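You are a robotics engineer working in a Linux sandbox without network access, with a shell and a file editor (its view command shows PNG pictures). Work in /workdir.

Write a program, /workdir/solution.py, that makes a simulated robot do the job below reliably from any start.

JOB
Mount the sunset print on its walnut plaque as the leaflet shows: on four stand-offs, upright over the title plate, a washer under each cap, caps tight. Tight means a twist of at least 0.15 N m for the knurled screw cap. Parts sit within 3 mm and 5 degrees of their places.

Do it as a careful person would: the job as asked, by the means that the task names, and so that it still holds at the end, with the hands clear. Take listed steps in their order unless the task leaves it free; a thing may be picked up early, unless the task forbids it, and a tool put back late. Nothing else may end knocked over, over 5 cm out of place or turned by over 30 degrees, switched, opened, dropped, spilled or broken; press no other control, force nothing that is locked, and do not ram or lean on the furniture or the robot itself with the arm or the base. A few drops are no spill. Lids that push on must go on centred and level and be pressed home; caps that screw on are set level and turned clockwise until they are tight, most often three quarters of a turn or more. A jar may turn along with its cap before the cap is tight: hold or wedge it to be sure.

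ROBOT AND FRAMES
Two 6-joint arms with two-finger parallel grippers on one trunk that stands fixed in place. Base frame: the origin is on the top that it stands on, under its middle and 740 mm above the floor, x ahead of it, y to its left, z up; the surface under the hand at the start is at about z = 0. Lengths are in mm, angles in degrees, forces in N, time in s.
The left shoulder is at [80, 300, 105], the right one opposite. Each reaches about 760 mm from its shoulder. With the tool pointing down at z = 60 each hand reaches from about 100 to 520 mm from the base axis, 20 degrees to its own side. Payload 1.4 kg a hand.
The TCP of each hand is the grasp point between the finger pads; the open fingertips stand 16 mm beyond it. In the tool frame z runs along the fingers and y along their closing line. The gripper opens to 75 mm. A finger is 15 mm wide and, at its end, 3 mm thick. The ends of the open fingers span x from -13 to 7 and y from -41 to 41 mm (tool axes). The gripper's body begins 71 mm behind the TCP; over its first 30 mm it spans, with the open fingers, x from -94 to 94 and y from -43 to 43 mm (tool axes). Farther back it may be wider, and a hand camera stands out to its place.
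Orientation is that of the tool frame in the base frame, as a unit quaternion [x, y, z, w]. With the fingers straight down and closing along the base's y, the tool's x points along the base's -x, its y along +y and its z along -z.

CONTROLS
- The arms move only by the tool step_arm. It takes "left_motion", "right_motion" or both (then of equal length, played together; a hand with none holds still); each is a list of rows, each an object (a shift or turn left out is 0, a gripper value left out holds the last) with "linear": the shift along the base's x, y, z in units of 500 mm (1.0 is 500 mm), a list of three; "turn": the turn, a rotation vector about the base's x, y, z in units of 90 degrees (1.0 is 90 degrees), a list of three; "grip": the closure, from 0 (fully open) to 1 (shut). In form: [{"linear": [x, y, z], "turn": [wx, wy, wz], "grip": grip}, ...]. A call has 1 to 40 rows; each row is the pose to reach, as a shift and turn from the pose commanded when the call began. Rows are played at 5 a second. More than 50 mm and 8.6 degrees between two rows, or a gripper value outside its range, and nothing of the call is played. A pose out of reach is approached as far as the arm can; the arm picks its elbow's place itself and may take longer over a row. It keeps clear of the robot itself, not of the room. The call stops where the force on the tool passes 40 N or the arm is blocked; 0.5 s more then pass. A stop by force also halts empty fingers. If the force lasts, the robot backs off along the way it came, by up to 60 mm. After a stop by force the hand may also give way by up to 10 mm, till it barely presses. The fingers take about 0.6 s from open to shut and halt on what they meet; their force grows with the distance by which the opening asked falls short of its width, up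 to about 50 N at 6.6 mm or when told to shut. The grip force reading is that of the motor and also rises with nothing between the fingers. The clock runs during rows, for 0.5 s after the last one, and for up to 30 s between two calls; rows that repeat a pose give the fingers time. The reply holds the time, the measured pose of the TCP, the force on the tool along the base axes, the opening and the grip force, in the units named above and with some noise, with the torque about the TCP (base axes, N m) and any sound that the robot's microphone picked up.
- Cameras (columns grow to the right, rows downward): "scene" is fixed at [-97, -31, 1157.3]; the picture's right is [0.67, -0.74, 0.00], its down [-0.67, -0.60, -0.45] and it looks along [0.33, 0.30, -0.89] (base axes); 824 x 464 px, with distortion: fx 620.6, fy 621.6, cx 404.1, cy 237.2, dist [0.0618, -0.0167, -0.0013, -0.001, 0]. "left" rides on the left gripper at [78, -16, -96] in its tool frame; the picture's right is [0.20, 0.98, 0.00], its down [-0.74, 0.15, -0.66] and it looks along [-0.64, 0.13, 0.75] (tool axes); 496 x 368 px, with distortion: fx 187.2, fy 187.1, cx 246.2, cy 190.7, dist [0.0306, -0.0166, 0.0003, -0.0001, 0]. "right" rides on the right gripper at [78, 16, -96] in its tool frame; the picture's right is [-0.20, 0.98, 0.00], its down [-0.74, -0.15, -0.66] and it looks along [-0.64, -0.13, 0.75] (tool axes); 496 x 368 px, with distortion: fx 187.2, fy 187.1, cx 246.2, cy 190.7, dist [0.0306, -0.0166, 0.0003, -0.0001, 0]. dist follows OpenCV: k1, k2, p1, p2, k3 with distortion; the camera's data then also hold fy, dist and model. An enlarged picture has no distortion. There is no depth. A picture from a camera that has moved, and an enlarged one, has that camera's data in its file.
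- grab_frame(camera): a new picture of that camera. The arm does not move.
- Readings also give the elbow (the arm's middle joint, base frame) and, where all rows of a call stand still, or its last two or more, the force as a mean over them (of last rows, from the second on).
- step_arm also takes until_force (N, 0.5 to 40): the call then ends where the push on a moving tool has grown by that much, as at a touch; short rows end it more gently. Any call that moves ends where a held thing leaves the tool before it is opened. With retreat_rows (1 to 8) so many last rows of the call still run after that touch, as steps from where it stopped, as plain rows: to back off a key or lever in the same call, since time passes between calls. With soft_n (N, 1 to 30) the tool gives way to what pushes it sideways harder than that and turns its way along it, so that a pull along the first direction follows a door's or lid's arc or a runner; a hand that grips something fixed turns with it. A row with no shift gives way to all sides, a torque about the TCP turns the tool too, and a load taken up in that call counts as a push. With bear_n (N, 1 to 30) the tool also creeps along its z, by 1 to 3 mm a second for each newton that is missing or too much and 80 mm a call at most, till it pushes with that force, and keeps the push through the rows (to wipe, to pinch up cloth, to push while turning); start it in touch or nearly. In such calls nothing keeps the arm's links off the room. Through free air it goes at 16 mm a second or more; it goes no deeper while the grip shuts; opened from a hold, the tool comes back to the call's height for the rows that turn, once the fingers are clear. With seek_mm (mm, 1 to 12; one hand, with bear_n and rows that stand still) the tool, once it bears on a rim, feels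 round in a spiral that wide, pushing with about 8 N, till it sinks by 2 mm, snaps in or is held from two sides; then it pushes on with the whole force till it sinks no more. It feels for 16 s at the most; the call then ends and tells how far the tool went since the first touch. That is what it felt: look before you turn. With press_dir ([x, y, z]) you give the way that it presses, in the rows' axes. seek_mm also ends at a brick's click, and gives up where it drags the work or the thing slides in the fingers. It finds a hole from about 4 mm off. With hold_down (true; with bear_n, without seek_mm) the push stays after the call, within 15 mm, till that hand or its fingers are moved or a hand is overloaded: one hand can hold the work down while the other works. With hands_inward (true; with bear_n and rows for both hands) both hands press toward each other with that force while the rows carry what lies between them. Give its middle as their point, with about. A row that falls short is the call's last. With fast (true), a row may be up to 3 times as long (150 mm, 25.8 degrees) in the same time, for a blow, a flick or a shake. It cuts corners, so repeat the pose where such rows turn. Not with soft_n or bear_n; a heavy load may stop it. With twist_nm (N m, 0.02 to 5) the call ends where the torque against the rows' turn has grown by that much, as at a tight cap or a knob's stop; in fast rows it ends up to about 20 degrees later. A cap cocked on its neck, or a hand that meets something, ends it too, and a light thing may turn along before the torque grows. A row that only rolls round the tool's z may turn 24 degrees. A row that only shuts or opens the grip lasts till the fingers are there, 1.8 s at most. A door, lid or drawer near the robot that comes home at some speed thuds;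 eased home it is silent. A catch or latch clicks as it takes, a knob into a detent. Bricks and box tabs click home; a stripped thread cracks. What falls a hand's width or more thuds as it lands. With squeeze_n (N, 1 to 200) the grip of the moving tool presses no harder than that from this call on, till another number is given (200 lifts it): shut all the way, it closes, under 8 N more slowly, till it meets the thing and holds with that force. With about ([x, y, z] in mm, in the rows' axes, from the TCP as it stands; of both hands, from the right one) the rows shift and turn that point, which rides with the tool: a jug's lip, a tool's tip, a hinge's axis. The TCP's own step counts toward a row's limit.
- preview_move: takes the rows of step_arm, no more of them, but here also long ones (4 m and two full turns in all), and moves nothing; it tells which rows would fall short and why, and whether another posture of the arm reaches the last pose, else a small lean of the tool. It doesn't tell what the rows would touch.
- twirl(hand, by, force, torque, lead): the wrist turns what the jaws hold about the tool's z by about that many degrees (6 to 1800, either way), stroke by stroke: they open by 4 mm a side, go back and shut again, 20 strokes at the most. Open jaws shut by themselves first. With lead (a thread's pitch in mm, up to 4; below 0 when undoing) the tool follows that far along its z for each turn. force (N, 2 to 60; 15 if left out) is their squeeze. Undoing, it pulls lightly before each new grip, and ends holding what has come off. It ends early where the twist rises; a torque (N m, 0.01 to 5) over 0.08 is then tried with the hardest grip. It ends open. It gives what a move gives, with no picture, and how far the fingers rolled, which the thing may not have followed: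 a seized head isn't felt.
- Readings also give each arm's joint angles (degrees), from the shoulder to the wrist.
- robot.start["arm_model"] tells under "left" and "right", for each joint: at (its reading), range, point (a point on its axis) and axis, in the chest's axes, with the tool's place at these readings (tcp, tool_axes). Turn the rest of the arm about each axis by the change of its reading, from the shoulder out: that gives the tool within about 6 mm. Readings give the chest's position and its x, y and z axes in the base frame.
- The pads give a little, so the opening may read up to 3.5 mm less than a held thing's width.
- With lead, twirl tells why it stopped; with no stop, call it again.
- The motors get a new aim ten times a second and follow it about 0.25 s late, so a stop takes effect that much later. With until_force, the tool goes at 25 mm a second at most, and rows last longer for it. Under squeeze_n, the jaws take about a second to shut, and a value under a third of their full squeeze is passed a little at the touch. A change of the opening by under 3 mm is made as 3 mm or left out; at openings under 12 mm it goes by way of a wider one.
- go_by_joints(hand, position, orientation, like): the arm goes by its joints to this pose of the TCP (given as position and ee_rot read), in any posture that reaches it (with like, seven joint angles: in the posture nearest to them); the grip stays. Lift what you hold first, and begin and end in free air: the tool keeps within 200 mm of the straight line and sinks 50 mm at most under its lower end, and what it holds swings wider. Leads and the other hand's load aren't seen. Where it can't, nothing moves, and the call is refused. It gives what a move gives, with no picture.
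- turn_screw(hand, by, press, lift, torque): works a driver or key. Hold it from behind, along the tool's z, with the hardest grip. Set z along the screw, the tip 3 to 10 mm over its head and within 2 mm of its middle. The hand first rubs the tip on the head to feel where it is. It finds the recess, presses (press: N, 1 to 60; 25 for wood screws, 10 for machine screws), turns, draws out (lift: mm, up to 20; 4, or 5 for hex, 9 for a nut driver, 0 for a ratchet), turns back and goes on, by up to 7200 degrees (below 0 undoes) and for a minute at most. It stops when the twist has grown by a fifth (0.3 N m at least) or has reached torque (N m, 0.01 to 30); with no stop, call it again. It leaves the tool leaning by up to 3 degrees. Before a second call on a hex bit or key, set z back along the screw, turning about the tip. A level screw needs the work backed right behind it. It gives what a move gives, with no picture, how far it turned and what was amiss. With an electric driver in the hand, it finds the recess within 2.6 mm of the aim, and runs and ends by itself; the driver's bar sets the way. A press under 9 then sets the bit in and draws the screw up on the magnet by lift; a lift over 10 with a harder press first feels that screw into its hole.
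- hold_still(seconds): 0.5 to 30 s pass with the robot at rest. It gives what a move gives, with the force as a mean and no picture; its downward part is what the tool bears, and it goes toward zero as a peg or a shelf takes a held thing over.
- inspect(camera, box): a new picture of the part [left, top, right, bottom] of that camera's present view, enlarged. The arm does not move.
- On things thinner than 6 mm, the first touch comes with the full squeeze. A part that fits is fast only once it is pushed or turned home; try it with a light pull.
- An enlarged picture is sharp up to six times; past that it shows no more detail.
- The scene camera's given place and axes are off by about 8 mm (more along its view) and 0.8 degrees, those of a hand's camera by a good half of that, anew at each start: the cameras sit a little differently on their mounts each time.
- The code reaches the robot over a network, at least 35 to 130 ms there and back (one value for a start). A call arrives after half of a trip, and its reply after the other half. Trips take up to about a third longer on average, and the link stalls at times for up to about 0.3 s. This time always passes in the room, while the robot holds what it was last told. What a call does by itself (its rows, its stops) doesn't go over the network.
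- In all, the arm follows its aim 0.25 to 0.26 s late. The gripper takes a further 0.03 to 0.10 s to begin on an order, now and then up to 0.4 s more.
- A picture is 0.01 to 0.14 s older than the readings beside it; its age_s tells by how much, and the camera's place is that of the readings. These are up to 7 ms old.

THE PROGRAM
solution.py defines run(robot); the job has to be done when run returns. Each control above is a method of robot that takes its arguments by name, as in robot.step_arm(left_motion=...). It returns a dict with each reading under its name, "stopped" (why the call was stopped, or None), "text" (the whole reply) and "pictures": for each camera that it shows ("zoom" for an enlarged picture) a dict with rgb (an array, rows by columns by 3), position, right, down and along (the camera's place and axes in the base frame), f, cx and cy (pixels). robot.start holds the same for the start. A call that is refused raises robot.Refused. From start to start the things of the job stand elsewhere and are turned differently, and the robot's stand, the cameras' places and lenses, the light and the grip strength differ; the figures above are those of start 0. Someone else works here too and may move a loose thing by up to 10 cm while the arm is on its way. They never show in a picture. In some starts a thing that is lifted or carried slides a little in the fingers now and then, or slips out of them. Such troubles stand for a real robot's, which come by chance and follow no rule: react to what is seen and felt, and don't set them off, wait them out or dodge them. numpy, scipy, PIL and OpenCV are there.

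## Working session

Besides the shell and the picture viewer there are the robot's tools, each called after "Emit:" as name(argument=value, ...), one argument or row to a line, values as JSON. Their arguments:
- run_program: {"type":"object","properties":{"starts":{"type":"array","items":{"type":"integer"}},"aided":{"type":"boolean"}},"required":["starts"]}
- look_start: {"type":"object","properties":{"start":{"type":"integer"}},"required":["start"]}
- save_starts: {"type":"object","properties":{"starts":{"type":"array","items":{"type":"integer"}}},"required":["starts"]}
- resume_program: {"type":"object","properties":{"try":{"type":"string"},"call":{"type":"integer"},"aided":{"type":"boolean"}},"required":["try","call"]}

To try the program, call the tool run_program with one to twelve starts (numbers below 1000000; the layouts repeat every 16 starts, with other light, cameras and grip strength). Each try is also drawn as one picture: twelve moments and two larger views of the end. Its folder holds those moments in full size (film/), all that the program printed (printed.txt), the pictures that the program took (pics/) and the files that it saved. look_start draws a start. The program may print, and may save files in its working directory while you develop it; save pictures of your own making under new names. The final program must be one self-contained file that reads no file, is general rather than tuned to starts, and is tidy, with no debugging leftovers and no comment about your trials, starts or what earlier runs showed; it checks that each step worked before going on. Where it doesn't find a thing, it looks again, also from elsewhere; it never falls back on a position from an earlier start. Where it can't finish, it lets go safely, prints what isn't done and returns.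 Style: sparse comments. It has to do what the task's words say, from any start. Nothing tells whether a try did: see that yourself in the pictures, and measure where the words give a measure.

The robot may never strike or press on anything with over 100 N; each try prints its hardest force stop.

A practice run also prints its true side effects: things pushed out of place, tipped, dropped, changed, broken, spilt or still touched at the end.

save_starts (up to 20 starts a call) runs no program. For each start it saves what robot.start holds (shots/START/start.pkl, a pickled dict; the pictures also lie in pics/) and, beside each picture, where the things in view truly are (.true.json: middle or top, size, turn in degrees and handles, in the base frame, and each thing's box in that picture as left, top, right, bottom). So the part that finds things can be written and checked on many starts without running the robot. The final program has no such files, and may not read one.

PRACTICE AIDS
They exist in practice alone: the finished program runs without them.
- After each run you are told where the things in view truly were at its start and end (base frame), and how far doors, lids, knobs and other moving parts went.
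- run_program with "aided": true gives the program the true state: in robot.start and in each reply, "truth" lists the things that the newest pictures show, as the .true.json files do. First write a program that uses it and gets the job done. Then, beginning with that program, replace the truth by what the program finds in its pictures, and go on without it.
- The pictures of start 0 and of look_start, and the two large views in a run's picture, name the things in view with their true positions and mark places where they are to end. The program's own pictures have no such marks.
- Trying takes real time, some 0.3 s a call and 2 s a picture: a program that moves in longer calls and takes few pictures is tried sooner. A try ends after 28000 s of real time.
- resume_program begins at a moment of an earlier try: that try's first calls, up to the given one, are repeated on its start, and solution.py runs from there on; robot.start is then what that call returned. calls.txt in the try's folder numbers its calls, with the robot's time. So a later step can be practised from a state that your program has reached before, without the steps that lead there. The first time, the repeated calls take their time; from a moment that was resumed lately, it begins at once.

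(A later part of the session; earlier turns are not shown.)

```bash
cd /workdir && cat src/find.py src/parts.py src/room.py
```

```text
class Map:
    """A grid over the table."""

    def __init__(self, step, x=(-40, 760), y=(-800, 1200)):
        self.step, self.origin = step, vec(x[0], y[0])
        self.xy = np.stack(np.meshgrid(np.arange(*x, step), np.arange(*y, step), indexing='ij'), -1)

    def seen(self, view, z):
        """The picture laid on the level z, and how well each cell is seen."""
        P = np.dstack([self.xy, np.full(self.xy.shape[:2], z)])
        px, way = view.project(P), unit(view.T[:3, 3] - P)
        blur = max(.5, .35 * self.step * view.f[0] / 300)
        return sample(cv2.GaussianBlur(view.img, (0, 0), blur), px), view.clear(px) * soft(way[..., 2], .3, 1.) ** 2

    def evidence(self, views, z, tests):
        total, weight = np.zeros((len(tests),) + self.xy.shape[:2]), .02
        for view in views:
            c, w = self.seen(view, z)
            total += [(2 * test(c) - 1) * w for test in tests]
            weight = weight + w
        return dict(zip(tests, (total / weight).astype(np.float32)))

    def read(self, values, P):
        at = (P[..., :2] - self.origin) / self.step
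        return ndimage.map_coordinates(values, np.moveaxis(at, -1, 0), order=1, mode='nearest')


def within(P, size, grow=0.):
    return (np.abs(P[..., :2]) < size[:2] + grow).all(-1)


def plaque_pattern(P, mounted):
    inner, title = within(P, PLAQUE, -6), within(P - (0, -74.7, 0), vec(40., 9.))
    sheet = within(P - SEAT, PRINT, 4) & mounted
    return {is_walnut: inner * ~title * ~sheet - 1. * (within(P, PLAQUE, 26) & ~within(P, PLAQUE, 8)),
            is_sky: 4. * title + sheet * (P[..., 1] > 20), is_hills: 1. * sheet * (P[..., 1] < 0)}


def board_pattern(P):
    return {is_pine: within(P, BOARD, -6) - 1. * (within(P, BOARD, 26) & ~within(P, BOARD, 8))}


def print_pattern(P):
    inner, outer = within(P, PRINT, -5), within(P, PRINT, 24) & ~within(P, PRINT, 8)
    return {is_hills: inner * (P[..., 1] < -10) - .5 * outer, is_sky: inner * (P[..., 1] > 10) - .5 * outer,
            is_table: .4 * outer}


def overlay(values, kernel):
    return cv2.filter2D(values, -1, kernel.astype(np.float32), borderType=cv2.BORDER_CONSTANT)


def matches(views, pattern, z, yaws=None, count=3):
    """The likeliest places (x, y, yaw) of a pattern of colours, with their scores."""
    grid, patch = Map(8), Map(8, (-184, 185), (-184, 185))
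    P = np.dstack([patch.xy, 0 * patch.xy[..., 0]])
    maps = grid.evidence(views, z, list(pattern(P)))
    yaws, scores = np.arange(-180, 180, 8) if yaws is None else yaws, []
    for yaw in yaws:
        kernels = pattern(P @ rz(yaw))
        scores.append(sum(1.6 * overlay(maps[t], k) - .6 * overlay(np.abs(maps[t]), np.abs(k)) for t, k in kernels.items())
                      / sum(np.abs(k).sum() for k in kernels.values()))
    scores, out = np.array(scores), []
    for _ in range(count):
        k, i, j = np.unravel_index(scores.argmax(), scores.shape)
        out.append((vec(*grid.xy[i, j], yaws[k]), scores[k, i, j]))
        near = np.linalg.norm(grid.xy - grid.xy[i, j], axis=-1) < 70
        scores[(np.abs(wrap(yaws - yaws[k])) < 50)[:, None, None] & near] = -1
    return out


class Thing:
    """A large flat thing whose place the belief keeps."""

    def __init__(self, belief, model, pattern, z, top):
        self.belief, self.model, self.pattern, self.z, self.top = belief, model, pattern, z, top
        self.uses = self.at = belief.add(np.zeros(3), np.ones(3))
        self.known = False

    def pose(self, x=None):
        px, py, yaw = (self.belief.x if x is None else x)[self.at]
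        return pose(rz(yaw), (px, py, self.z))

    def measure(self, view, close=None, start=None):
        """Fits the thing in this picture and in an enlarged one from the same place."""
        source, belief = view.source, self.belief
        source.place(view)
        eye, T0, at = view.T, self.pose(), np.union1d(source.at, self.uses)

        def appears(x):
            return eye @ inv(source.camera(view, x)) @ self.pose(x)

        way = gap(T0, eye)[:3]
        swing = np.block([[np.eye(3), np.cross(np.eye(3), way).T * np.pi / 180], [np.zeros((3, 3)), np.eye(3)]])
        play = swing * source.shake(view) ** 2 @ swing.T + np.pad(np.outer(way, way), (0, 3)) * .0015 ** 2
        cov = belief.spread(lambda x: gap(appears(x), T0), at) + play
        wide = 2.5 * Fit(T0, cov).spread(vec(80., 60., 0.)) * view.f[0] / max(eye[2, 3] - self.top, .6 * np.linalg.norm(way))
        fit = track([view], self.model, T0, cov, [r for r in (32, 20, 12, 7) if r < 1.6 * wide] + [4, 2], start)
        if close is not None:
            close.T = view.T
            fit = track([view, close], self.model, T0, cov, (5, 3, 2), fit.T)
        fit.view, fit.appears, fit.play, fit.at = view, appears, play, at
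        return fit

    def shown(self, view):
        """How many points of its edges this picture should show, those seen aslant counting less."""
        rim = app(self.pose(), np.concatenate([e.P for e in self.model(app(inv(self.pose()), view.T[:3, 3]), None)]))
        return (view.clear(view.project(rim)) * unit(view.T[:3, 3] - rim)[:, 2]).sum()

    def accept(self, fit, share=.55):
        """Learns from a fit, unless it is poor or too far from what is believed."""
        if fit.hits() < 30 or fit.share() < share:
            return False
        blur = np.linalg.inv(fit.info + 1e-6 * np.eye(6))
        return self.belief.learn(lambda x: gap(fit.appears(x), fit.T) - blur @ fit.pull, fit.at, blur + fit.play, 40.) < 40.

    def watch(self, view, close=None):
        """Learns from this picture if it shows the thing. Gives the fit or None."""
        fit = self.measure(view, close)
        return fit if self.accept(fit) else None

    def find(self, views):
        """Searches these pictures for the thing. Once known, it is not expected to have turned far."""
        belief, best = self.belief, None
        saved, yaw = (belief.x.copy(), belief.P.copy()), belief.x[self.at[2]]
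        for view in views:
            view.source.place(view)
        for place, score in matches(views, self.pattern, self.top, np.arange(-44, 45, 8) + yaw if self.known else None):
            if score < .25:
                break
            belief.reset(self.at, place, (15., 15., 8.))
            for view in sorted(views, key=self.shown, reverse=True)[:2]:
                fit = self.measure(view)
                fit.worth = fit.hits() * fit.share() ** 2 * score
                sure = fit.share() > .6 and fit.hits() > 50 and fit.spread(vec(80., 60., 0.)) < 4
                if sure and (best is None or fit.worth > best[0].worth):
                    best = fit, place
        if best:
            belief.reset(self.at, best[1], (40., 40., 20.))
        if best is None or not self.accept(best[0]):
            belief.x, belief.P = saved
            return False
        self.known = True
        for view in views:
            if view is not best[0].view:
                self.watch(view)
        return True


def face_edge(a, b):
    return soft(np.linalg.norm(np.log((a + 10.) / (b + 10.)), axis=-1), .08, .25) * soft(is_table(a), .9, .5)


def hole_edge(a, b):
    return differ(a, b) * soft(light(b) - light(a), .05, .3)


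def flank_edge(a, b):
    return soft(np.linalg.norm(np.log((a + 10.) / (b + 10.)), axis=-1), .03, .14)


def black_edge(a, b):
    bluer = soft(tint(b)[1] - tint(a)[1], .04, .15) * is_hills(b)
    return np.maximum(soft(light(b) - light(a), .04, .25), bluer) * soft(a.max(-1), 125, 100)


class Kind:
    """A round part. Its frame has z along the axis and the origin in its middle."""

    def __init__(self, name, radius, height, hole, face=None):
        self.name, self.radius, self.height, self.hole, self.face = name, radius, height, hole, face

    def model(self, eye, view):
        out, half = [], self.height / 2
        rim, dark = circle(48), self is WASHER
        toward = rim @ eye - self.radius > 0
        for end in (1, -1):
            closed = self.face is not None and end > 0
            radius, z = self.face if closed else (self.radius, half)
            shown = end * eye[2] > half
            e = Edges(radius * rim + (0, 0, end * z), end * np.cross(UP, rim) * (1 if shown else -1),
                      black_edge if dark else face_edge if abs(eye[2]) < 60 or shown else flank_edge, 0., .5)
            if not shown:
                e.D = -e.D * np.sign((np.cross(e.D, eye - e.P) @ UP) * -end)[:, None]
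            out.append(e if shown and not dark else e.only(~toward if shown else toward))
            if shown and not closed:
                out.append(Edges(self.hole * circle(20) + (0, 0, end * half), end * np.cross(UP, circle(20)),
                                 flank_edge if dark else hole_edge, 0., .5))
        if np.hypot(*eye[:2]) > 2 * self.radius and not dark:
            low, high = vec(0, 0, 1.5 - half), vec(0, 0, half - (1.5 if self.face is None else 3.))
            out += [line(a, b, flank_edge, 1.5, r=self.radius, sigma=.5) for a, b in ((low, high), (high, low))]
        return out

    def hull(self, grow=0.):
        return np.concatenate([(self.radius + grow) * circle(12) + (0, 0, s * (self.height / 2 + grow)) for s in (-1, 1)])

    def level(self, axis):
        """How high the middle lies over its support."""
        return abs(axis[2]) * self.height / 2 + self.radius * math.sqrt(max(0., 1 - axis[2] ** 2))


BARREL, WASHER, CAP = Kind('barrel', 10.5, 19., 3.5), Kind('washer', 10.5, 3., 3.25), Kind('cap', 11., 12., 3., (10.2, 5.4))


def along(axis, p):
    """A pose at p with its z along this axis."""
    turn = np.cross(UP, axis)
    angle = math.degrees(math.atan2(np.linalg.norm(turn), axis[2]))
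    return pose(rotv(angle * unit(turn + (1e-9, 0, 0))), p)


def examine(view, px, ground, kinds):
    """Tries the ways in which a part could lie at this pixel. Gives the best fit, with its kind."""
    def attempt(kind, tilt, bearing, mm, deg):
        axis = rz(bearing) @ ry(tilt) @ UP
        z = ground + kind.level(axis)
        face = axis * math.copysign(kind.height / 2, axis[2]) * (tilt != 90)
        T = along(axis, view.on_plane(px, z + face[2]) - face)
        zoom = view.f[0] / np.linalg.norm(T[:3, 3] - view.T[:3, 3])
        fit = track([view], kind.model, T, doubt((4., 4., mm), deg), (3.5 * zoom, 1.6 * zoom, 4, 2.5))
        fit.kind, fit.worth = kind, fit.share() * soft(fit.hits(), 10, 40) - .03 * (tilt > 0)
        return fit

    fits = [attempt(kind, 0, 0, 1., 1.5) for kind in kinds]
    if max(f.worth for f in fits) < .85:
        for kind in kinds:
            fits += [attempt(kind, 25, bearing, 1.5, 8.) for bearing in range(0, 360, 60)]
            if kind is not WASHER:
                fits += [attempt(kind, 90, b, 1., (1.5, 1.5, 15.)) for b in range(0, 360 if kind is CAP else 180, 23)]
            if kind is CAP:
                fits.append(attempt(kind, 180, 0, 1., 1.5))
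    return sorted(fits, key=lambda f: -f.worth)


def band(values, step, inner, outer):
    """Means over a ring round every cell."""
    n = int(outer / step) + 1
    r = step * np.hypot(*np.mgrid[-n:n + 1, -n:n + 1])
    kernel = (soft(r, outer + step / 2, outer - step / 2) * soft(r, inner - step / 2, inner + step / 2)).astype(np.float32)
    return cv2.filter2D(values.astype(np.float32), -1, kernel / kernel.sum())


def discs(view, z=17., middle=None, span=360.):
    """Round tops of a part's size in a picture: kind, pixel and score of each."""
    step = 1.5
    x, y = view.T[:2, 3] if middle is None else middle[:2]
    grid = Map(step, (x - span, x + span), (y - span, y + span))
    c, weight = grid.seen(view, z)
    shown = weight > .03
    whole = (band(shown, step, -9, 9.) > .97) & (band(shown, step, 13., 19.) > .6)
    steel, black, lit = is_steel(c), is_black(c), light(c)

    def around(values):
        return band(values * shown, step, 13.5, 19.) / np.maximum(band(shown, step, 13.5, 19.), .1)

    hole = band(lit, step, 5., 8.5) - band(lit, step, -9, 2.2)
    ground = np.maximum.reduce([is_table(c), is_pine(c), is_walnut(c), is_hills(c)])
    scores = (band(steel, step, 4.5, 9.) - around(steel)) * soft(around(ground), .3, .7), \
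        (band(black, step, 4.5, 9.) - around(black)) * soft(around(ground), .2, .6)
    out = []
    for dark, score in enumerate(scores):
        score = cv2.GaussianBlur(score, (0, 0), .8) * whole
        for i, j in zip(*np.nonzero((score > .35) & (score == ndimage.maximum_filter(score, 15)))):
            near = hole[max(i - 2, 0):i + 3, max(j - 2, 0):j + 3].max()
            kind = WASHER if dark else BARREL if near > .25 else CAP
            out.append((kind, view.project(vec(*grid.xy[i, j], z)), score[i, j], weight[i, j], near))
    return out


def rounds(view, top, span):
    """Pixels where a close picture shows a round outline of a part's size, the clearest first."""
    grid = Map(1, (top[0] - span, top[0] + span), (top[1] - span, top[1] + span))
    c, weight = grid.seen(view, top[2])
    c, score = np.log(c + 10.), 0.
    for d in circle(24):
        (a, seen), (b, _) = ((np.roll(c, shift, (0, 1)), np.roll(weight, shift, (0, 1)))
                             for shift in (np.round(-r * d[:2]).astype(int) for r in (8.3, 12.2)))
        score = score + soft(np.linalg.norm(a - b, axis=-1), .05, .22) * (seen > 0) / 24
    score = cv2.GaussianBlur(score * (weight > 0), (0, 0), .8)[12:-12, 12:-12]
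    peaks = np.argwhere((score > .45) & (score == ndimage.maximum_filter(score, 11)))
    return [view.project(vec(*grid.xy[i + 12, j + 12], top[2])) for i, j in sorted(peaks, key=lambda at: -score[tuple(at)])]


@functools.cache
def hand_points(sign, width):
    """Balls (x, y, z, radius) that stand for the camera, the wrist and the hand, in the tool frame."""
    side = 16. * sign
    out = [(76, side, -114, 18), (80, side, -100, 16), (-44, 0, -125, 35), (-44, 0, -166, 36)]
    out += [(x, side * (x + 20) / 100, -122, 9) for x in (5, 25, 45)]
    out += [(x, y, z, 14) for x in (-79, -56, -33, -10) for y in (-31, 0, 31) for z in (-80, -92)]
    for z, far, thick in ((16, -5, 2.5), (8, -14.5, 3), (0, -20, 4.2), (-15, -30, 6.5), (-30, -40, 12), (-45, -50, 18),
                          (-62, -62, 26)):
        out += [(x, s * (width / 2 + y), z, 0) for x in np.linspace(far, 7 - .06 * z, 3 if z > -20 else 5)
                for y in (0, thick) for s in (-1, 1)]
    return vec(*out)


@functools.cache
def hand_faces(width):
    return [ConvexHull(hull).equations for hull in hand_hulls(width)]


def arm_points(arm, path, width, hold=None):
    """For each of these joint angles: balls on the hand and forearm, how far the hand is from its own arm, the tool's pose."""
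    hand, errors = hand_points(arm.chain.sign, round(width)), arm.belief.x[arm.at]
    if hold:
        hand = np.r_[hand, np.pad(hold.points(), ((0, 0), (0, 1)))]
    F = np.array([arm.chain.frames(q + errors[3:9]) for q in path])
    F[..., :3, 3] += errors[:3]
    P = hand[:, :3] @ F[:, 6, :3, :3].transpose(0, 2, 1) + F[:, 6, None, :3, 3]
    base, shoulder, elbow, wrist = np.moveaxis(F[:, :4, None, :3, 3], 1, 0)

    def off(P, a, b):
        s = np.clip(((P - a) * (b - a)).sum(-1) / ((b - a) ** 2).sum(-1), 0, 1)
        return np.linalg.norm(P - a - s[..., None] * (b - a), axis=-1)

    own = np.minimum(off(P, shoulder, elbow) - 47, off(P, base - 105 * UP, base - 30 * UP) - 45) - hand[:, 3]
    own = np.minimum(own.min(1), off(P[:, :2], wrist, elbow + 60 * F[:, 2, None, :3, 2]).min(1) - 52)
    P = np.concatenate([P, wrist + (elbow - wrist) * np.linspace(0, .75, 4)[:, None]], 1)
    return np.dstack([P, np.broadcast_to(np.r_[hand[:, 3], 44, 38, 38, 38], P.shape[:2])]), own, F[:, 6]


def arm_hulls(arm, q, width):
    """Convex sets of points round the links, the hand and the camera."""
    errors, tool = arm.belief.x[arm.at], arm.tool(q)
    joints = [F[:3, 3] + errors[:3] for F in arm.chain.frames(q + errors[3:9])]
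    wrist, lens = app(tool, (-44., 0., -120.)), (tool @ arm.lens())[:3, 3]
    links = [(joints[0] - 80 * UP, joints[1], 48), (*joints[1:3], 48), (*joints[2:4], 46), (joints[3], joints[4], 42),
             (joints[4], wrist, 36), (wrist, lens, 12), (lens, lens, 24)]
    ball = unit(vec(*(d for d in itertools.product((-1, 0, 1), repeat=3) if any(d))))
    return [app(tool, hull) for hull in hand_hulls(width)] + [np.r_[a + r * ball, b + r * ball] for a, b, r in links]


class Room:
    """What the arms must keep clear of."""
    TRUNK, CLUTTER = (0., 0., 48., 900.), 32.
    HAND = (-5., 0., -5., 35.), (-40., 0., -70., 72.), (-44., 0., -150., 45.), (70., 0., -108., 40.)

    def __init__(self):
        self.grid, self.explained = Map(8), False
        self.blocks, self.posts, self.balls = [], [], []

    def chart(self, views):
        """Where the top is bare, where things stand on it, and where it ends at the wall and the leaflets."""
        grid, bare = self.grid, 0
        for view in views:
            view.source.place(view)
            c, weight = grid.seen(view, 0.)
            bare = bare + np.array([weight * is_table(c), weight])
        x, y = grid.xy[..., 0], grid.xy[..., 1]
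        bare = ndimage.binary_opening((bare[0] > .3 * bare[1]) & (bare[1] > .002), np.ones((2, 2)))
        self.wall = y[0][bare[(x[:, 0] > 80) & (x[:, 0] < 640)].sum(0) > 6].max()
        for T, size, _ in self.blocks:
            self.explained |= within(app(inv(T), np.dstack([grid.xy, 0 * x])), size, 30)
        for px, py, r, top in self.posts:
            self.explained |= np.hypot(x - px, y - py) < r + 18 + top / 3 * (top < 100)
        bare |= self.explained
        tall = ndimage.binary_opening(~bare, np.ones((9, 9)), border_value=1) & (x > 400) & (y < self.wall - 30)
        self.fronts = ndimage.minimum_filter1d(np.where(tall, x, 720.).min(0), 5)
        self.open = ndimage.distance_transform_edt(bare | ~ndimage.binary_opening(~bare, np.ones((2, 2)))) * grid.step - 8

    def front(self, y):
        return np.interp(y, self.grid.xy[0, :, 1], self.fronts)

    def distance(self, P):
        """How far each ball is from the nearest thing; tall things count as 12 mm nearer."""
        x, y, z, r = np.moveaxis(P, -1, 0)
        d = np.minimum(self.wall - y, (self.front(y) + z / 2 - x) * .89) - 12
        d = np.minimum(d, np.maximum(self.grid.read(self.open, P), z - self.CLUTTER))
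        for T, size, low in self.blocks:
            out = np.abs(app(inv(T), P[..., :3])[..., :2]) - size[:2]
            out = np.concatenate([out, np.maximum(z - size[2], low - z)[..., None]], -1)
            d = np.minimum(d, np.linalg.norm(np.maximum(out, 0), axis=-1) + np.minimum(out.max(-1), 0))
        for px, py, radius, top in [self.TRUNK, *self.posts]:
            side, over = np.hypot(x - px, y - py) - radius - 12 * (top > 100), z - top
            d = np.minimum(d, np.hypot(np.maximum(side, 0), np.maximum(over, 0)) + np.minimum(np.maximum(side, over), 0))
        for *centre, radius in self.balls:
            d = np.minimum(d, np.linalg.norm(P[..., :3] - centre, axis=-1) - radius - 12)
        return d - r

    def clearance(self, arm, path, width, hold=None):
        """The least distance kept at each of these joint angles. Only the fingers may come down to the table."""
        P, own, tools = arm_points(arm, path, width, hold)
        d = np.minimum(self.distance(P), np.where(P[..., 3] > 0, P[..., 2] - P[..., 3], 8 * P[..., 2] + 8))
        d = np.minimum(d.min(1), own)
        pins = vec(*((x, y, top - low) for x, y, r, top in self.posts if r < 5 for low in (2, 9, 16)))
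        if len(pins):
            pins = (pins - tools[:, None, :3, 3]) @ tools[:, :3, :3]
            for faces in hand_faces(round(width)) + ([ConvexHull(hold.points()).equations] if hold else []):
                d = np.minimum(d, (pins @ faces[:, :3].T + faces[:, 3]).max(2).min(1) - 3)
        return d

    def passes(self, arm, path, width, margin):
        """Whether a path in the joints keeps the margin, or near its ends what they keep."""
        dense = np.concatenate([np.linspace(a, b, int(np.abs(a - b).max() / 2) + 2) for a, b in zip(path, path[1:])])
        d = self.clearance(arm, dense, width, arm.hold)
        tips = np.array([arm.chain.fk(q)[:3, 3] for q in dense])
        need = [min(d[i], margin) - 1 + .15 * np.linalg.norm(tips - tips[i], axis=1) for i in (0, -1)]
        return d[-1] > 0 and (d >= np.minimum(np.minimum(*need), margin)).all()

    def route(self, arm, start, goal, width, margin=12.):
        """A clear path in the joints, or None."""
        def raised(q, by):
            return [q for q in [leaning(arm, shifted(arm.tool(q), by * UP))] if q is not None]

        def tucked(q):
            return [vec(q[0], 8., 84., 78., .5 * q[4], q[5])]

        choices = [([], []), (raised(start, 45), []), ([], raised(goal, 45)), (raised(start, 45), raised(goal, 45)),
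                   (raised(start, 90), raised(goal, 90))]
        choices += [(a + tucked(start), tucked(goal) + b) for a, b in choices[3:]]
        for a, b in choices:
            if self.passes(arm, [start, *a, *b, goal], width, margin):
                return [*a, *b, goal]
        rng = np.random.default_rng(0)
        for _ in range(60):
            a, b = choices[rng.integers(len(choices))]
            via = (start + goal) / 2 + rng.normal(0, 1, 6) * (15, 15, 20, 20, 25, 25) - (0, 10, 0, 0, 0, 0)
            if arm.chain.room(via) > 2 and self.passes(arm, [start, *a[:1], via, *b[:1], goal], width, margin):
                return [*a[:1], via, *b[:1], goal]
        return None


def leaning(arm, T, room=2.5):
    """Joint angles for this pose, the fingers swung outward as far as that takes."""
    across = np.cross(unit((T[:3, 3] - arm.chain.base) * [1, 1, 0]), UP)
    for lean in range(0, 49, 4):
        q = arm.solve(pose(rotv(lean * across) @ T[:3, :3], T[:3, 3]))
        if arm.chain.room(q) > room:
            return q
    return None
```

```bash
cd /workdir && cat src/scene.py src/job.py exp/base.py exp/full.py exp/fullx.py exp/upto.py build.sh res.sh
```

```text
class Overhead:
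    """The fixed camera."""

    def __init__(self, robot, belief, arms):
        self.robot, self.belief, self.arms = robot, belief, arms
        self.at = belief.add(np.zeros(6), np.r_[[9.] * 3, [.8] * 3])
        self.given = View(robot.start['pictures']['scene'])

    def camera(self, view=None, x=None):
        return moved(self.given.T, (self.belief.x if x is None else x)[self.at])

    def shake(self, view):
        return np.r_[[.1] * 3, [.005] * 3]

    def place(self, view):
        view.T = self.camera()

    def picture(self, name, **args):
        pic, = getattr(self.robot, name)(camera='scene', **args)['pictures'].values()
        view = View(pic, self.given.gain)
        view.source = self
        self.place(view)
        return view.covered([hull for arm in self.arms for hull in arm_hulls(arm, arm.q, arm.width)])

    def look(self):
        return self.picture('grab_frame')

    def zoom(self, point, span):
        return self.picture('inspect', box=self.given.box(app(inv(self.camera()), point), span))


class Part:
    """A small part as last seen: its middle, and how often and how well it has shown as each kind."""

    def __init__(self, middle):
        self.middle, self.votes, self.weight, self.axis, self.snags = middle, {}, 0., UP, 0

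    @property
    def kind(self):
        return max(self.votes, key=self.votes.get)

    def post(self):
        leans = abs(self.axis[2]) < .97
        return *self.middle[:2], 11. + 3 * leans, self.middle[2] + max(self.kind.height / 2, 11 * leans)


class Scene:
    """Both arms, and what they have seen."""

    def __init__(self, robot):
        self.robot, self.belief, self.room = robot, Belief(), Room()
        self.left, self.right = self.arms = [Arm(robot, side, self.belief) for side in ('left', 'right')]
        self.overhead = Overhead(robot, self.belief, self.arms)
        self.plaque = Thing(self.belief, self.plaque_model, self.plaque_pattern, 0., PLAQUE[2])
        self.board = Thing(self.belief, board_model, board_pattern, 0., BOARD[2])
        self.print = Thing(self.belief, print_model, print_pattern, PRINT[2], PRINT[2])
        self.things = [self.plaque, self.board, self.print]
        self.stack, self.mounted, self.rest = [PLAQUE[2]] * 4, False, None
        self.parts, self.views, self.parked = [], {arm: [arm.wide] for arm in self.arms}, set()
        self.searches = 0
        self.chart()

    def plaque_model(self, eye, view):
        return plaque_model(eye, view, self.stack, self.mounted)

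    def plaque_pattern(self, P):
        return plaque_pattern(P, self.mounted)

    def other(self, arm):
        return self.right if arm is self.left else self.left

    def holder(self):
        return next((arm for arm in self.arms if arm.hold), None)

    def stud(self, k):
        return app(self.plaque.pose(), STUDS[k])

    def pins(self):
        return app(self.board.pose(), [(x, y, 0.) for x in (-78, -26, 26, 78) for y in (-58, 58)])

    def stacks(self):
        """The posts that the parts on the studs make."""
        return [(*self.stud(k)[:2], 11., z) for k, z in enumerate(self.stack) if z > PLAQUE[2]]

    def furnish(self, arm=None, spare=None, idle=True):
        """Tells the room what stands in it, but for what stands at the spare place."""
        blocks, posts = [], [(*a.chain.base[:2], 50., 450.) for a in self.arms if a is not arm]
        if self.plaque.known:
            blocks.append((self.plaque.pose(), PLAQUE, -1.))
            posts += [(*self.stud(k)[:2], 3., STUDS[k, 2]) for k in range(4)] + self.stacks()
        if self.mounted:
            blocks.append((self.plaque.pose() @ pose(p=SEAT), PRINT - UP, -1.))
        if self.board.known:
            blocks.append((self.board.pose(), BOARD, -1.))
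            posts += [(*p[:2], 3., 21.) for p in self.pins()]
        if self.rest is not None:
            blocks.append((self.rest, REST + (3., 3., 0.), -1.))
        if self.print.known and self.print in self.things:
            blocks.append((self.print.pose(), PRINT, -1.))
        posts += [part.post() for part in self.parts]
        others = [other for other in self.arms if idle and arm not in (None, other)]
        self.room.balls = [p for other in others for p in arm_points(other, [other.q], other.width)[0][0][::-1][:4]]
        self.room.balls += [(*app(other.tool(), p[:3]), p[3]) for other in others for p in Room.HAND]
        self.room.blocks = blocks
        self.room.posts = [p for p in posts if spare is None or math.dist(p[:2], spare[:2]) > 5]

    def chart(self):
        self.furnish()
        self.room.chart([view for views in self.views.values() for view in views])

    def support(self, p):
        """The height of what lies under this point."""
        self.furnish()
        return max([size[2] for T, size, _ in self.room.blocks if within(app(inv(T), p), size)], default=0.)

    def strain(self, arm, tools, width, least=1.):
        """A cost for coming near to joint limits and things in these poses; infinite if they can't be taken."""
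        path = []
        for T in tools:
            path.append(arm.solve(T))
            if arm.chain.room(path[-1]) < 3:
                return np.inf
        room, clear = min(map(arm.chain.room, path)), self.room.clearance(arm, path, width).min()
        return np.inf if clear < least else (max(0., 9 - room) / 5) ** 2 + (max(0., 7 - clear) / 4) ** 2

    def travel(self, arm, goal, width=None):
        width = arm.width if width is None else width
        self.furnish(arm)
        path = None if goal is None else self.room.route(arm, arm.q, goal, max(width, arm.width))
        if path is None:
            raise Setback('no clear path')
        self.parked.discard(arm)
        arm.follow(path, **({} if arm.hold else {'grip': width}))

    def park(self, arm):
        """Folds the arm away to its own side."""
        away = -arm.chain.sign
        for bearing in (75., 50., 25., 0.) * (arm not in self.parked):
            goal = vec(bearing * away, -10., 98., 80., 0., 60. * away)
            self.furnish(arm)
            if self.room.clearance(arm, [goal], arm.width, arm.hold)[0] > 20 * (bearing > 0):
                self.travel(arm, goal)
                self.parked.add(arm)
                break

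    def survey(self, arm, bearings=(5, -25, -55, 0, 32, 60), reach=330):
        """Sweeps the hand's camera over the table, from the middle outward as far as the wall allows."""
        away, views = -arm.chain.sign, []
        for bearing in bearings:
            if bearing:
                bearing *= away
                goal = leaning(arm, pose(down(bearing - 90 * away, -25), rz(bearing) @ vec(reach, 0, 40) + arm.chain.base))
                self.furnish(arm)
                width = arm.width if arm.hold else 0.
                if goal is None or self.room.clearance(arm, [goal], width, arm.hold)[0] < 12:
                    continue
                self.travel(arm, goal, width)
                views.append(arm.look())
            if bearing * away >= 0 and len(views) > 1:
                self.take_in(arm, views)
        self.take_in(arm, views)
        self.list_parts(views)
        self.chart()

    def search(self, arms=None):
        """Surveys the table again, each time from other places."""
        self.searches += 1
        print('search', self.searches)  #D
        aside, reach = ((0, 330), (12, 270), (-12, 390))[self.searches % 3]
        for arm in self.arms:
            self.lift(arm)
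        for arm in arms or self.arms:
            self.park(self.other(arm))
            self.survey(arm, [bearing + aside for bearing in (5, -25, -55, 32, 60)], reach)

    def find_plaque(self, arm):
        if not self.plaque.find([self.overhead.look(), arm.wide]):
            self.search([a for a in self.arms if not isinstance(a.hold, Sheet)])

    def sight(self, arm, k):
        """Learns where the hand stands to this stud. Gives a close picture of the stud."""
        before = self.stud(k)
        self.belief.loosen(self.plaque.at, NUDGE)
        wide, close = arm.look(), arm.zoom(before - 6 * UP, 90)
        fit = self.follow(self.plaque, wide, close)
        print('    plaque', fit and (round(fit.share(), 2), int(fit.hits())), self.stud(k) - before, self.belief.x[arm.at[21:]])  #D
        if fit is None:
            arm.robot.stash('lost', wide, plaque=self.plaque.pose(), stack=list(self.stack), mounted=self.mounted)  #D
            self.find_plaque(arm)
        if fit is None or np.linalg.norm(self.stud(k) - before) > 8:
            raise Setback('the plaque is not where it was')
        arm.place(close)
        return close

    def lift(self, arm):
        """Takes a hand that is down among the things out of them."""
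        if arm not in self.parked and arm.tool()[2, 3] < 70:
            if not arm.hold and arm.width > 5:
                arm.grip(max(arm.width, OPEN), 3)
            arm.follow([leaning(arm, shifted(arm.tool(), h * UP), 0.) for h in (10, 20, 35)], 12.)

    def recover(self):
        """Lifts the hands clear after a setback, and looks for a part that has left the fingers."""
        for arm in self.arms:
            lost = isinstance(arm.hold, Hold) and arm.width < arm.hold.kind.radius
            if lost:
                arm.hold = None
            self.lift(arm)
            if lost:
                self.search([arm])

    def take_in(self, arm, views):
        fresh = [view for view in views if view not in self.views[arm]]
        if len(self.views[arm]) == 1:
            arm.find_fingers(self.views[arm] + views)
        self.views[arm] += fresh
        for thing in self.things:
            if thing.known:
                for view in sorted(fresh, key=thing.shown, reverse=True):
                    self.follow(thing, view)
            elif fresh:
                thing.find(views)
        self.chart()

    def follow(self, thing, view, close=None):
        """Learns from a picture where a thing lies, also if it has been moved. Gives the fit or None."""
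        view.source.place(view)
        fit = thing.watch(view, close)
        if fit is None and thing.shown(view) > 45:
            before = thing.pose()  #D
            if thing.find([view]):
                print('  found anew', thing.top, gap(thing.pose(), before))  #D
                return thing.watch(view, close)
        return fit

    def list_parts(self, views):
        """Adds the loose parts that these pictures show."""
        for view in views:
            view.source.place(view)
            view = view.covered([np.r_[r * circle(8) + (x, y, PLAQUE[2]), r * circle(8) + (x, y, z)]
                                 for x, y, r, z in self.stacks()])
            for kind, px, score, weight, _ in discs(view):
                top = view.on_plane(px, 17.)
                middle = view.on_plane(px, self.ground(kind, top) + kind.height) - UP * kind.height / 2
                on_base = any(within(middle - arm.chain.base, vec(45., 105.)) for arm in self.arms)
                if score < .7 or on_base or middle[0] > self.room.front(middle[1]) + 10:
                    continue
                part = next((p for p in self.parts if np.linalg.norm((p.middle - middle)[:2]) < 15), None)
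                if part is None:
                    self.parts.append(part := Part(middle))
                part.votes[kind] = part.votes.get(kind, 0.) + score ** 4 * math.sqrt(weight)
                if weight * score > part.weight:
                    part.middle, part.weight = middle, weight * score
        self.parts = [part for part in self.parts if max(part.votes.values()) > .2]

    def ground(self, kind, p):
        """The height at which a part would rest here."""
        pinned = kind is WASHER and self.board.known and np.linalg.norm((self.pins() - p)[:, :2], axis=1).min() < 9
        return 17. if pinned else self.support(p)


class Survey:
    """Finds the plaque, the print, the board and the small parts."""

    def __init__(self, scene):
        self.scene, self.todo = scene, list(scene.arms)

    def step(self):
        scene = self.scene
        if self.todo:
            scene.survey(self.todo[0])
            scene.park(self.todo.pop(0))
            return False
        if not (scene.plaque.known and scene.print.known):
            scene.search()
            raise Setback('the plaque or the print is not to be seen')
        scene.rest = shifted(scene.print.pose(), -PRINT[2] * UP)
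        view = scene.overhead.look()
        for thing in sorted(scene.things, key=lambda thing: -thing.known * thing.shown(view)):
            if thing.known:
                fit = thing.watch(view)
                print('  overhead', thing.top, scene.belief.x[thing.at], fit and (round(fit.share(), 2), int(fit.hits())))  #D
        print('  parts', [(p.kind.name[0], *p.middle[:2].round().astype(int).tolist(), round(float(max(p.votes.values())), 1)) for p in scene.parts], 'wall', scene.room.wall)  #D
        return True

    def recover(self):
        self.scene.recover()

    def give_up(self):
        pass


def carry_out(stage, setbacks=10):
    """Runs a stage to its end. Gives the last setback if it cannot be finished."""
    trouble, last = False, 'too many tries'
    for _ in range(40):
        try:
            if trouble:
                trouble = False
                stage.recover()
            stage.scene.robot.checkpoint(type(stage).__name__, STATE)  #D
            if stage.step():
                return None
        except (Setback, stage.scene.robot.Refused) as why:
            trouble, last, setbacks = True, why, setbacks - 1
            print('SETBACK', why, traceback.extract_tb(why.__traceback__)[1:][-3:] and [f.name for f in traceback.extract_tb(why.__traceback__)[1:]])  #D
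            if setbacks < 0:
                break
    return last


def finish(scene, stages):
    global STATE  #D
    STATE = scene, stages  #D
    while stages and not (why := carry_out(stages[0][1])):
        stages.pop(0)
        if len(stages) < UNTIL: return  #D
    if stages:
        print(f'Not done: {", ".join(name for name, _ in stages)} ({why}).')
        with contextlib.suppress(Setback, scene.robot.Refused):
            stages[0][1].recover()
        with contextlib.suppress(Setback, scene.robot.Refused):
            stages[0][1].give_up()
    for arm in scene.arms:
        with contextlib.suppress(Setback, scene.robot.Refused):
            scene.lift(arm)
            scene.park(arm)


def run(robot):
    scene = Scene(robot)
    finish(scene, [('finding the parts', Survey(scene)), ('the stand-offs', Hardware(scene, BARREL)),
                   ('the print', Mounting(scene)), ('the washers', Hardware(scene, WASHER)), ('the caps', Caps(scene))])


import pickle,time,traceback,os,io,sys,glob
np.set_printoptions(precision=2,suppress=True,linewidth=170)
T0=time.time();LIMIT=45;CAPS=4
class Enough(Exception): pass
class Log:
    def __init__(s,robot):
        s.r=robot; s.log=[]; s.start=robot.start; s.Refused=robot.Refused; s.tag=None; s.truth={}; s.keep=[]
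        s.log.append(dict(name='start',args={},out={k:v for k,v in robot.start.items() if k!='pictures'},tag=None)); s.first=0; s.imgs={}
    def __getattr__(s,n):
        def f(**k):
            if time.time()-T0>LIMIT*60: raise Enough('real time is up')
            try: o=getattr(s.r,n)(**k)
            except s.Refused as e:
                s.log.append(dict(name=n,args=k,out=None,tag=str(e)));print('  ! refused',e);raise
            for t in o.get('truth') or []: s.truth[(t['name'],tuple(t['centre']))]=t
            s.log.append(dict(name=n,args=k,out={a:b for a,b in o.items() if a!='pictures'},tag=s.tag))
            if o['stopped'] or 'out of reach' in o['text']: print('  !',s.n(),n,o['stopped'],[l[:200] for l in o['text'].split('\n') if 'reach' in l])
            for l in o['text'].split('\n'):
                if 'sound' in l or 'heard' in l: print('  ~',s.n(),l[:150])
            return o
        return f
    def n(s): return s.first+len(s.log)-1
    def stash(s,tag,v,keep=False,**k):
        if not keep: v.source.place(v)
        d={a:b for a,b in v.__dict__.items() if a not in('source','img','rgb','open')}
        d['jpg']=cv2.imencode('.png',v.rgb)[1];d['mask']=cv2.imencode('.png',v.open.astype(np.uint8))[1]
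        s.keep.append(dict(tag=tag,view=d,lens=v.source.lens() if hasattr(v.source,'lens') else None,call=s.n(),**k))
    def save(s):
        pickle.dump(s.log,open('log.pkl','wb'));pickle.dump((s.keep,list(s.truth.values())),open('keep.pkl','wb'))
    def names(s): return {id(v):k for k,v in globals().items() if isinstance(v,(type,Kind,type(run))) and getattr(v,'__module__',None)==run.__module__ or k in('PRINT','UP')}
    def checkpoint(s,tag,state):
        names=s.names()
        class P(pickle.Pickler):
            def persistent_id(_,o):
                if o is s: return 'robot'
                if isinstance(o,np.ndarray) and o.dtype==np.uint8 and o.ndim==3:
                    if id(o) not in s.imgs:
                        s.imgs[id(o)]=(o,f'ck_img{len(s.imgs)}.png');cv2.imwrite(s.imgs[id(o)][1],o)
                    return s.imgs[id(o)][1]
                return names.get(id(o))
        S=state[0] if isinstance(state,tuple) else state
        with open(f'ck_{s.n()}_{tag}.pkl','wb') as f: P(f).dump(state)
        if tag!=s.tag: print(f'== {tag} call {s.n()} cpu {time.process_time():.0f} real {(time.time()-T0)/60:.1f}')
        s.tag=tag
        if tag=='Caps' and state[1][0][1].loose is None and 4-len(state[1][0][1].studs)>=CAPS: raise Enough('caps')
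    def restore(s,path):
        class U(pickle.Unpickler):
            def persistent_load(_,k): return s if k=='robot' else cv2.imread(os.path.dirname(path)+'/'+k) if k.endswith('.png') else globals()[k]
        s.first=int(os.path.basename(path).split('_')[1])
        return U(open(path,'rb')).load()
def _get(v):
    d=dict(v.__dict__);del d['img'];d['open']=np.packbits(v.open>0);return d
def _set(v,d):
    v.__dict__.update(d)
    if 'img' not in d: v.img=(v.rgb*v.gain).astype(np.float32);v.open=np.unpackbits(v.open)[:v.h*v.w].reshape(v.h,v.w).astype(np.float32)
def _copy(v):
    c=View.__new__(View);c.__dict__.update(v.__dict__);return c
View.__getstate__,View.__setstate__,View.__copy__=_get,_set,_copy
real_run=globals().get('run')
def run(robot):
    r=Log(robot)
    try: main(r)
    except Enough as e: print('ENOUGH',e,r.n(),f'{(time.time()-T0)/60:.0f} min')
    finally: r.save()
def show(tag,o): print('>>',tag,'|',' / '.join(l for l in o['text'].split('\n') if not l.startswith(('right_','chest','left_elbow','left_joint','left_ee','left_pos')))[:500])
EXPERIMENT=False
def experiment(S,arm,k,lean,y0):
    for sq,way in((20,1),(32,1),(200,1),(200,-1)):
        a=y0-30*(way<0)
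        if way<0: S.swing(arm,k,lean,y0,a,51.5,45.)
        arm.grip(0.,5,squeeze_n=sq);out=[];g=arm.robot.log[-1]['out'][arm.side+'_grip_force']
        for d in(1,2,3,4,6,9,14):
            arm.follow([arm.solve(S.around(k,a-way*d,lean,51.))],45.)
            out.append((d,round(wrap(a-heading(-arm.tool()[:3,0])),1),round((arm.aim-arm.q)[5],2),round(arm.torque[2],2)))
        print('  EXP',sq,way,g,' '.join(f'[{a:.0f} {b:.1f} {c:.2f} {d:.2f}]' for a,b,c,d in out))
        arm.grip(S.WIDE,3)
        S.swing(arm,k,lean,a-way*14,y0,51.5,45.)
UNTIL=0
def main(r): real_run(r)
UNTIL=0
EXPERIMENT=True;CAPS=1;LIMIT=42
def main(r): real_run(r)
UNTIL=3
def main(r): real_run(r)
#!/bin/bash
cd /workdir
S=""; for m in kin cam edge things belief arm find parts room scene hands sheet caps job; do [ -f src/$m.py ] && S="$S src/$m.py"; done
if [ -n "$1" ]; then cat $S exp/base.py exp/$1.py > solution.py; else cat $S | grep -v '#D$' > solution.py; fi
python3 -m py_compile solution.py && wc -l solution.py
#!/bin/bash
# ./res.sh RUN CALL [UNTIL]: build a solution that resumes from the checkpoint of that call
cd /workdir; f=$(ls /workdir/runs/$1/ck_$2_*.pkl | tail -1)
cat > exp/res.py <<F
UNTIL=${3:-0}
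def main(r): finish(*r.restore('$f'))
F
./build.sh res; echo $f
```

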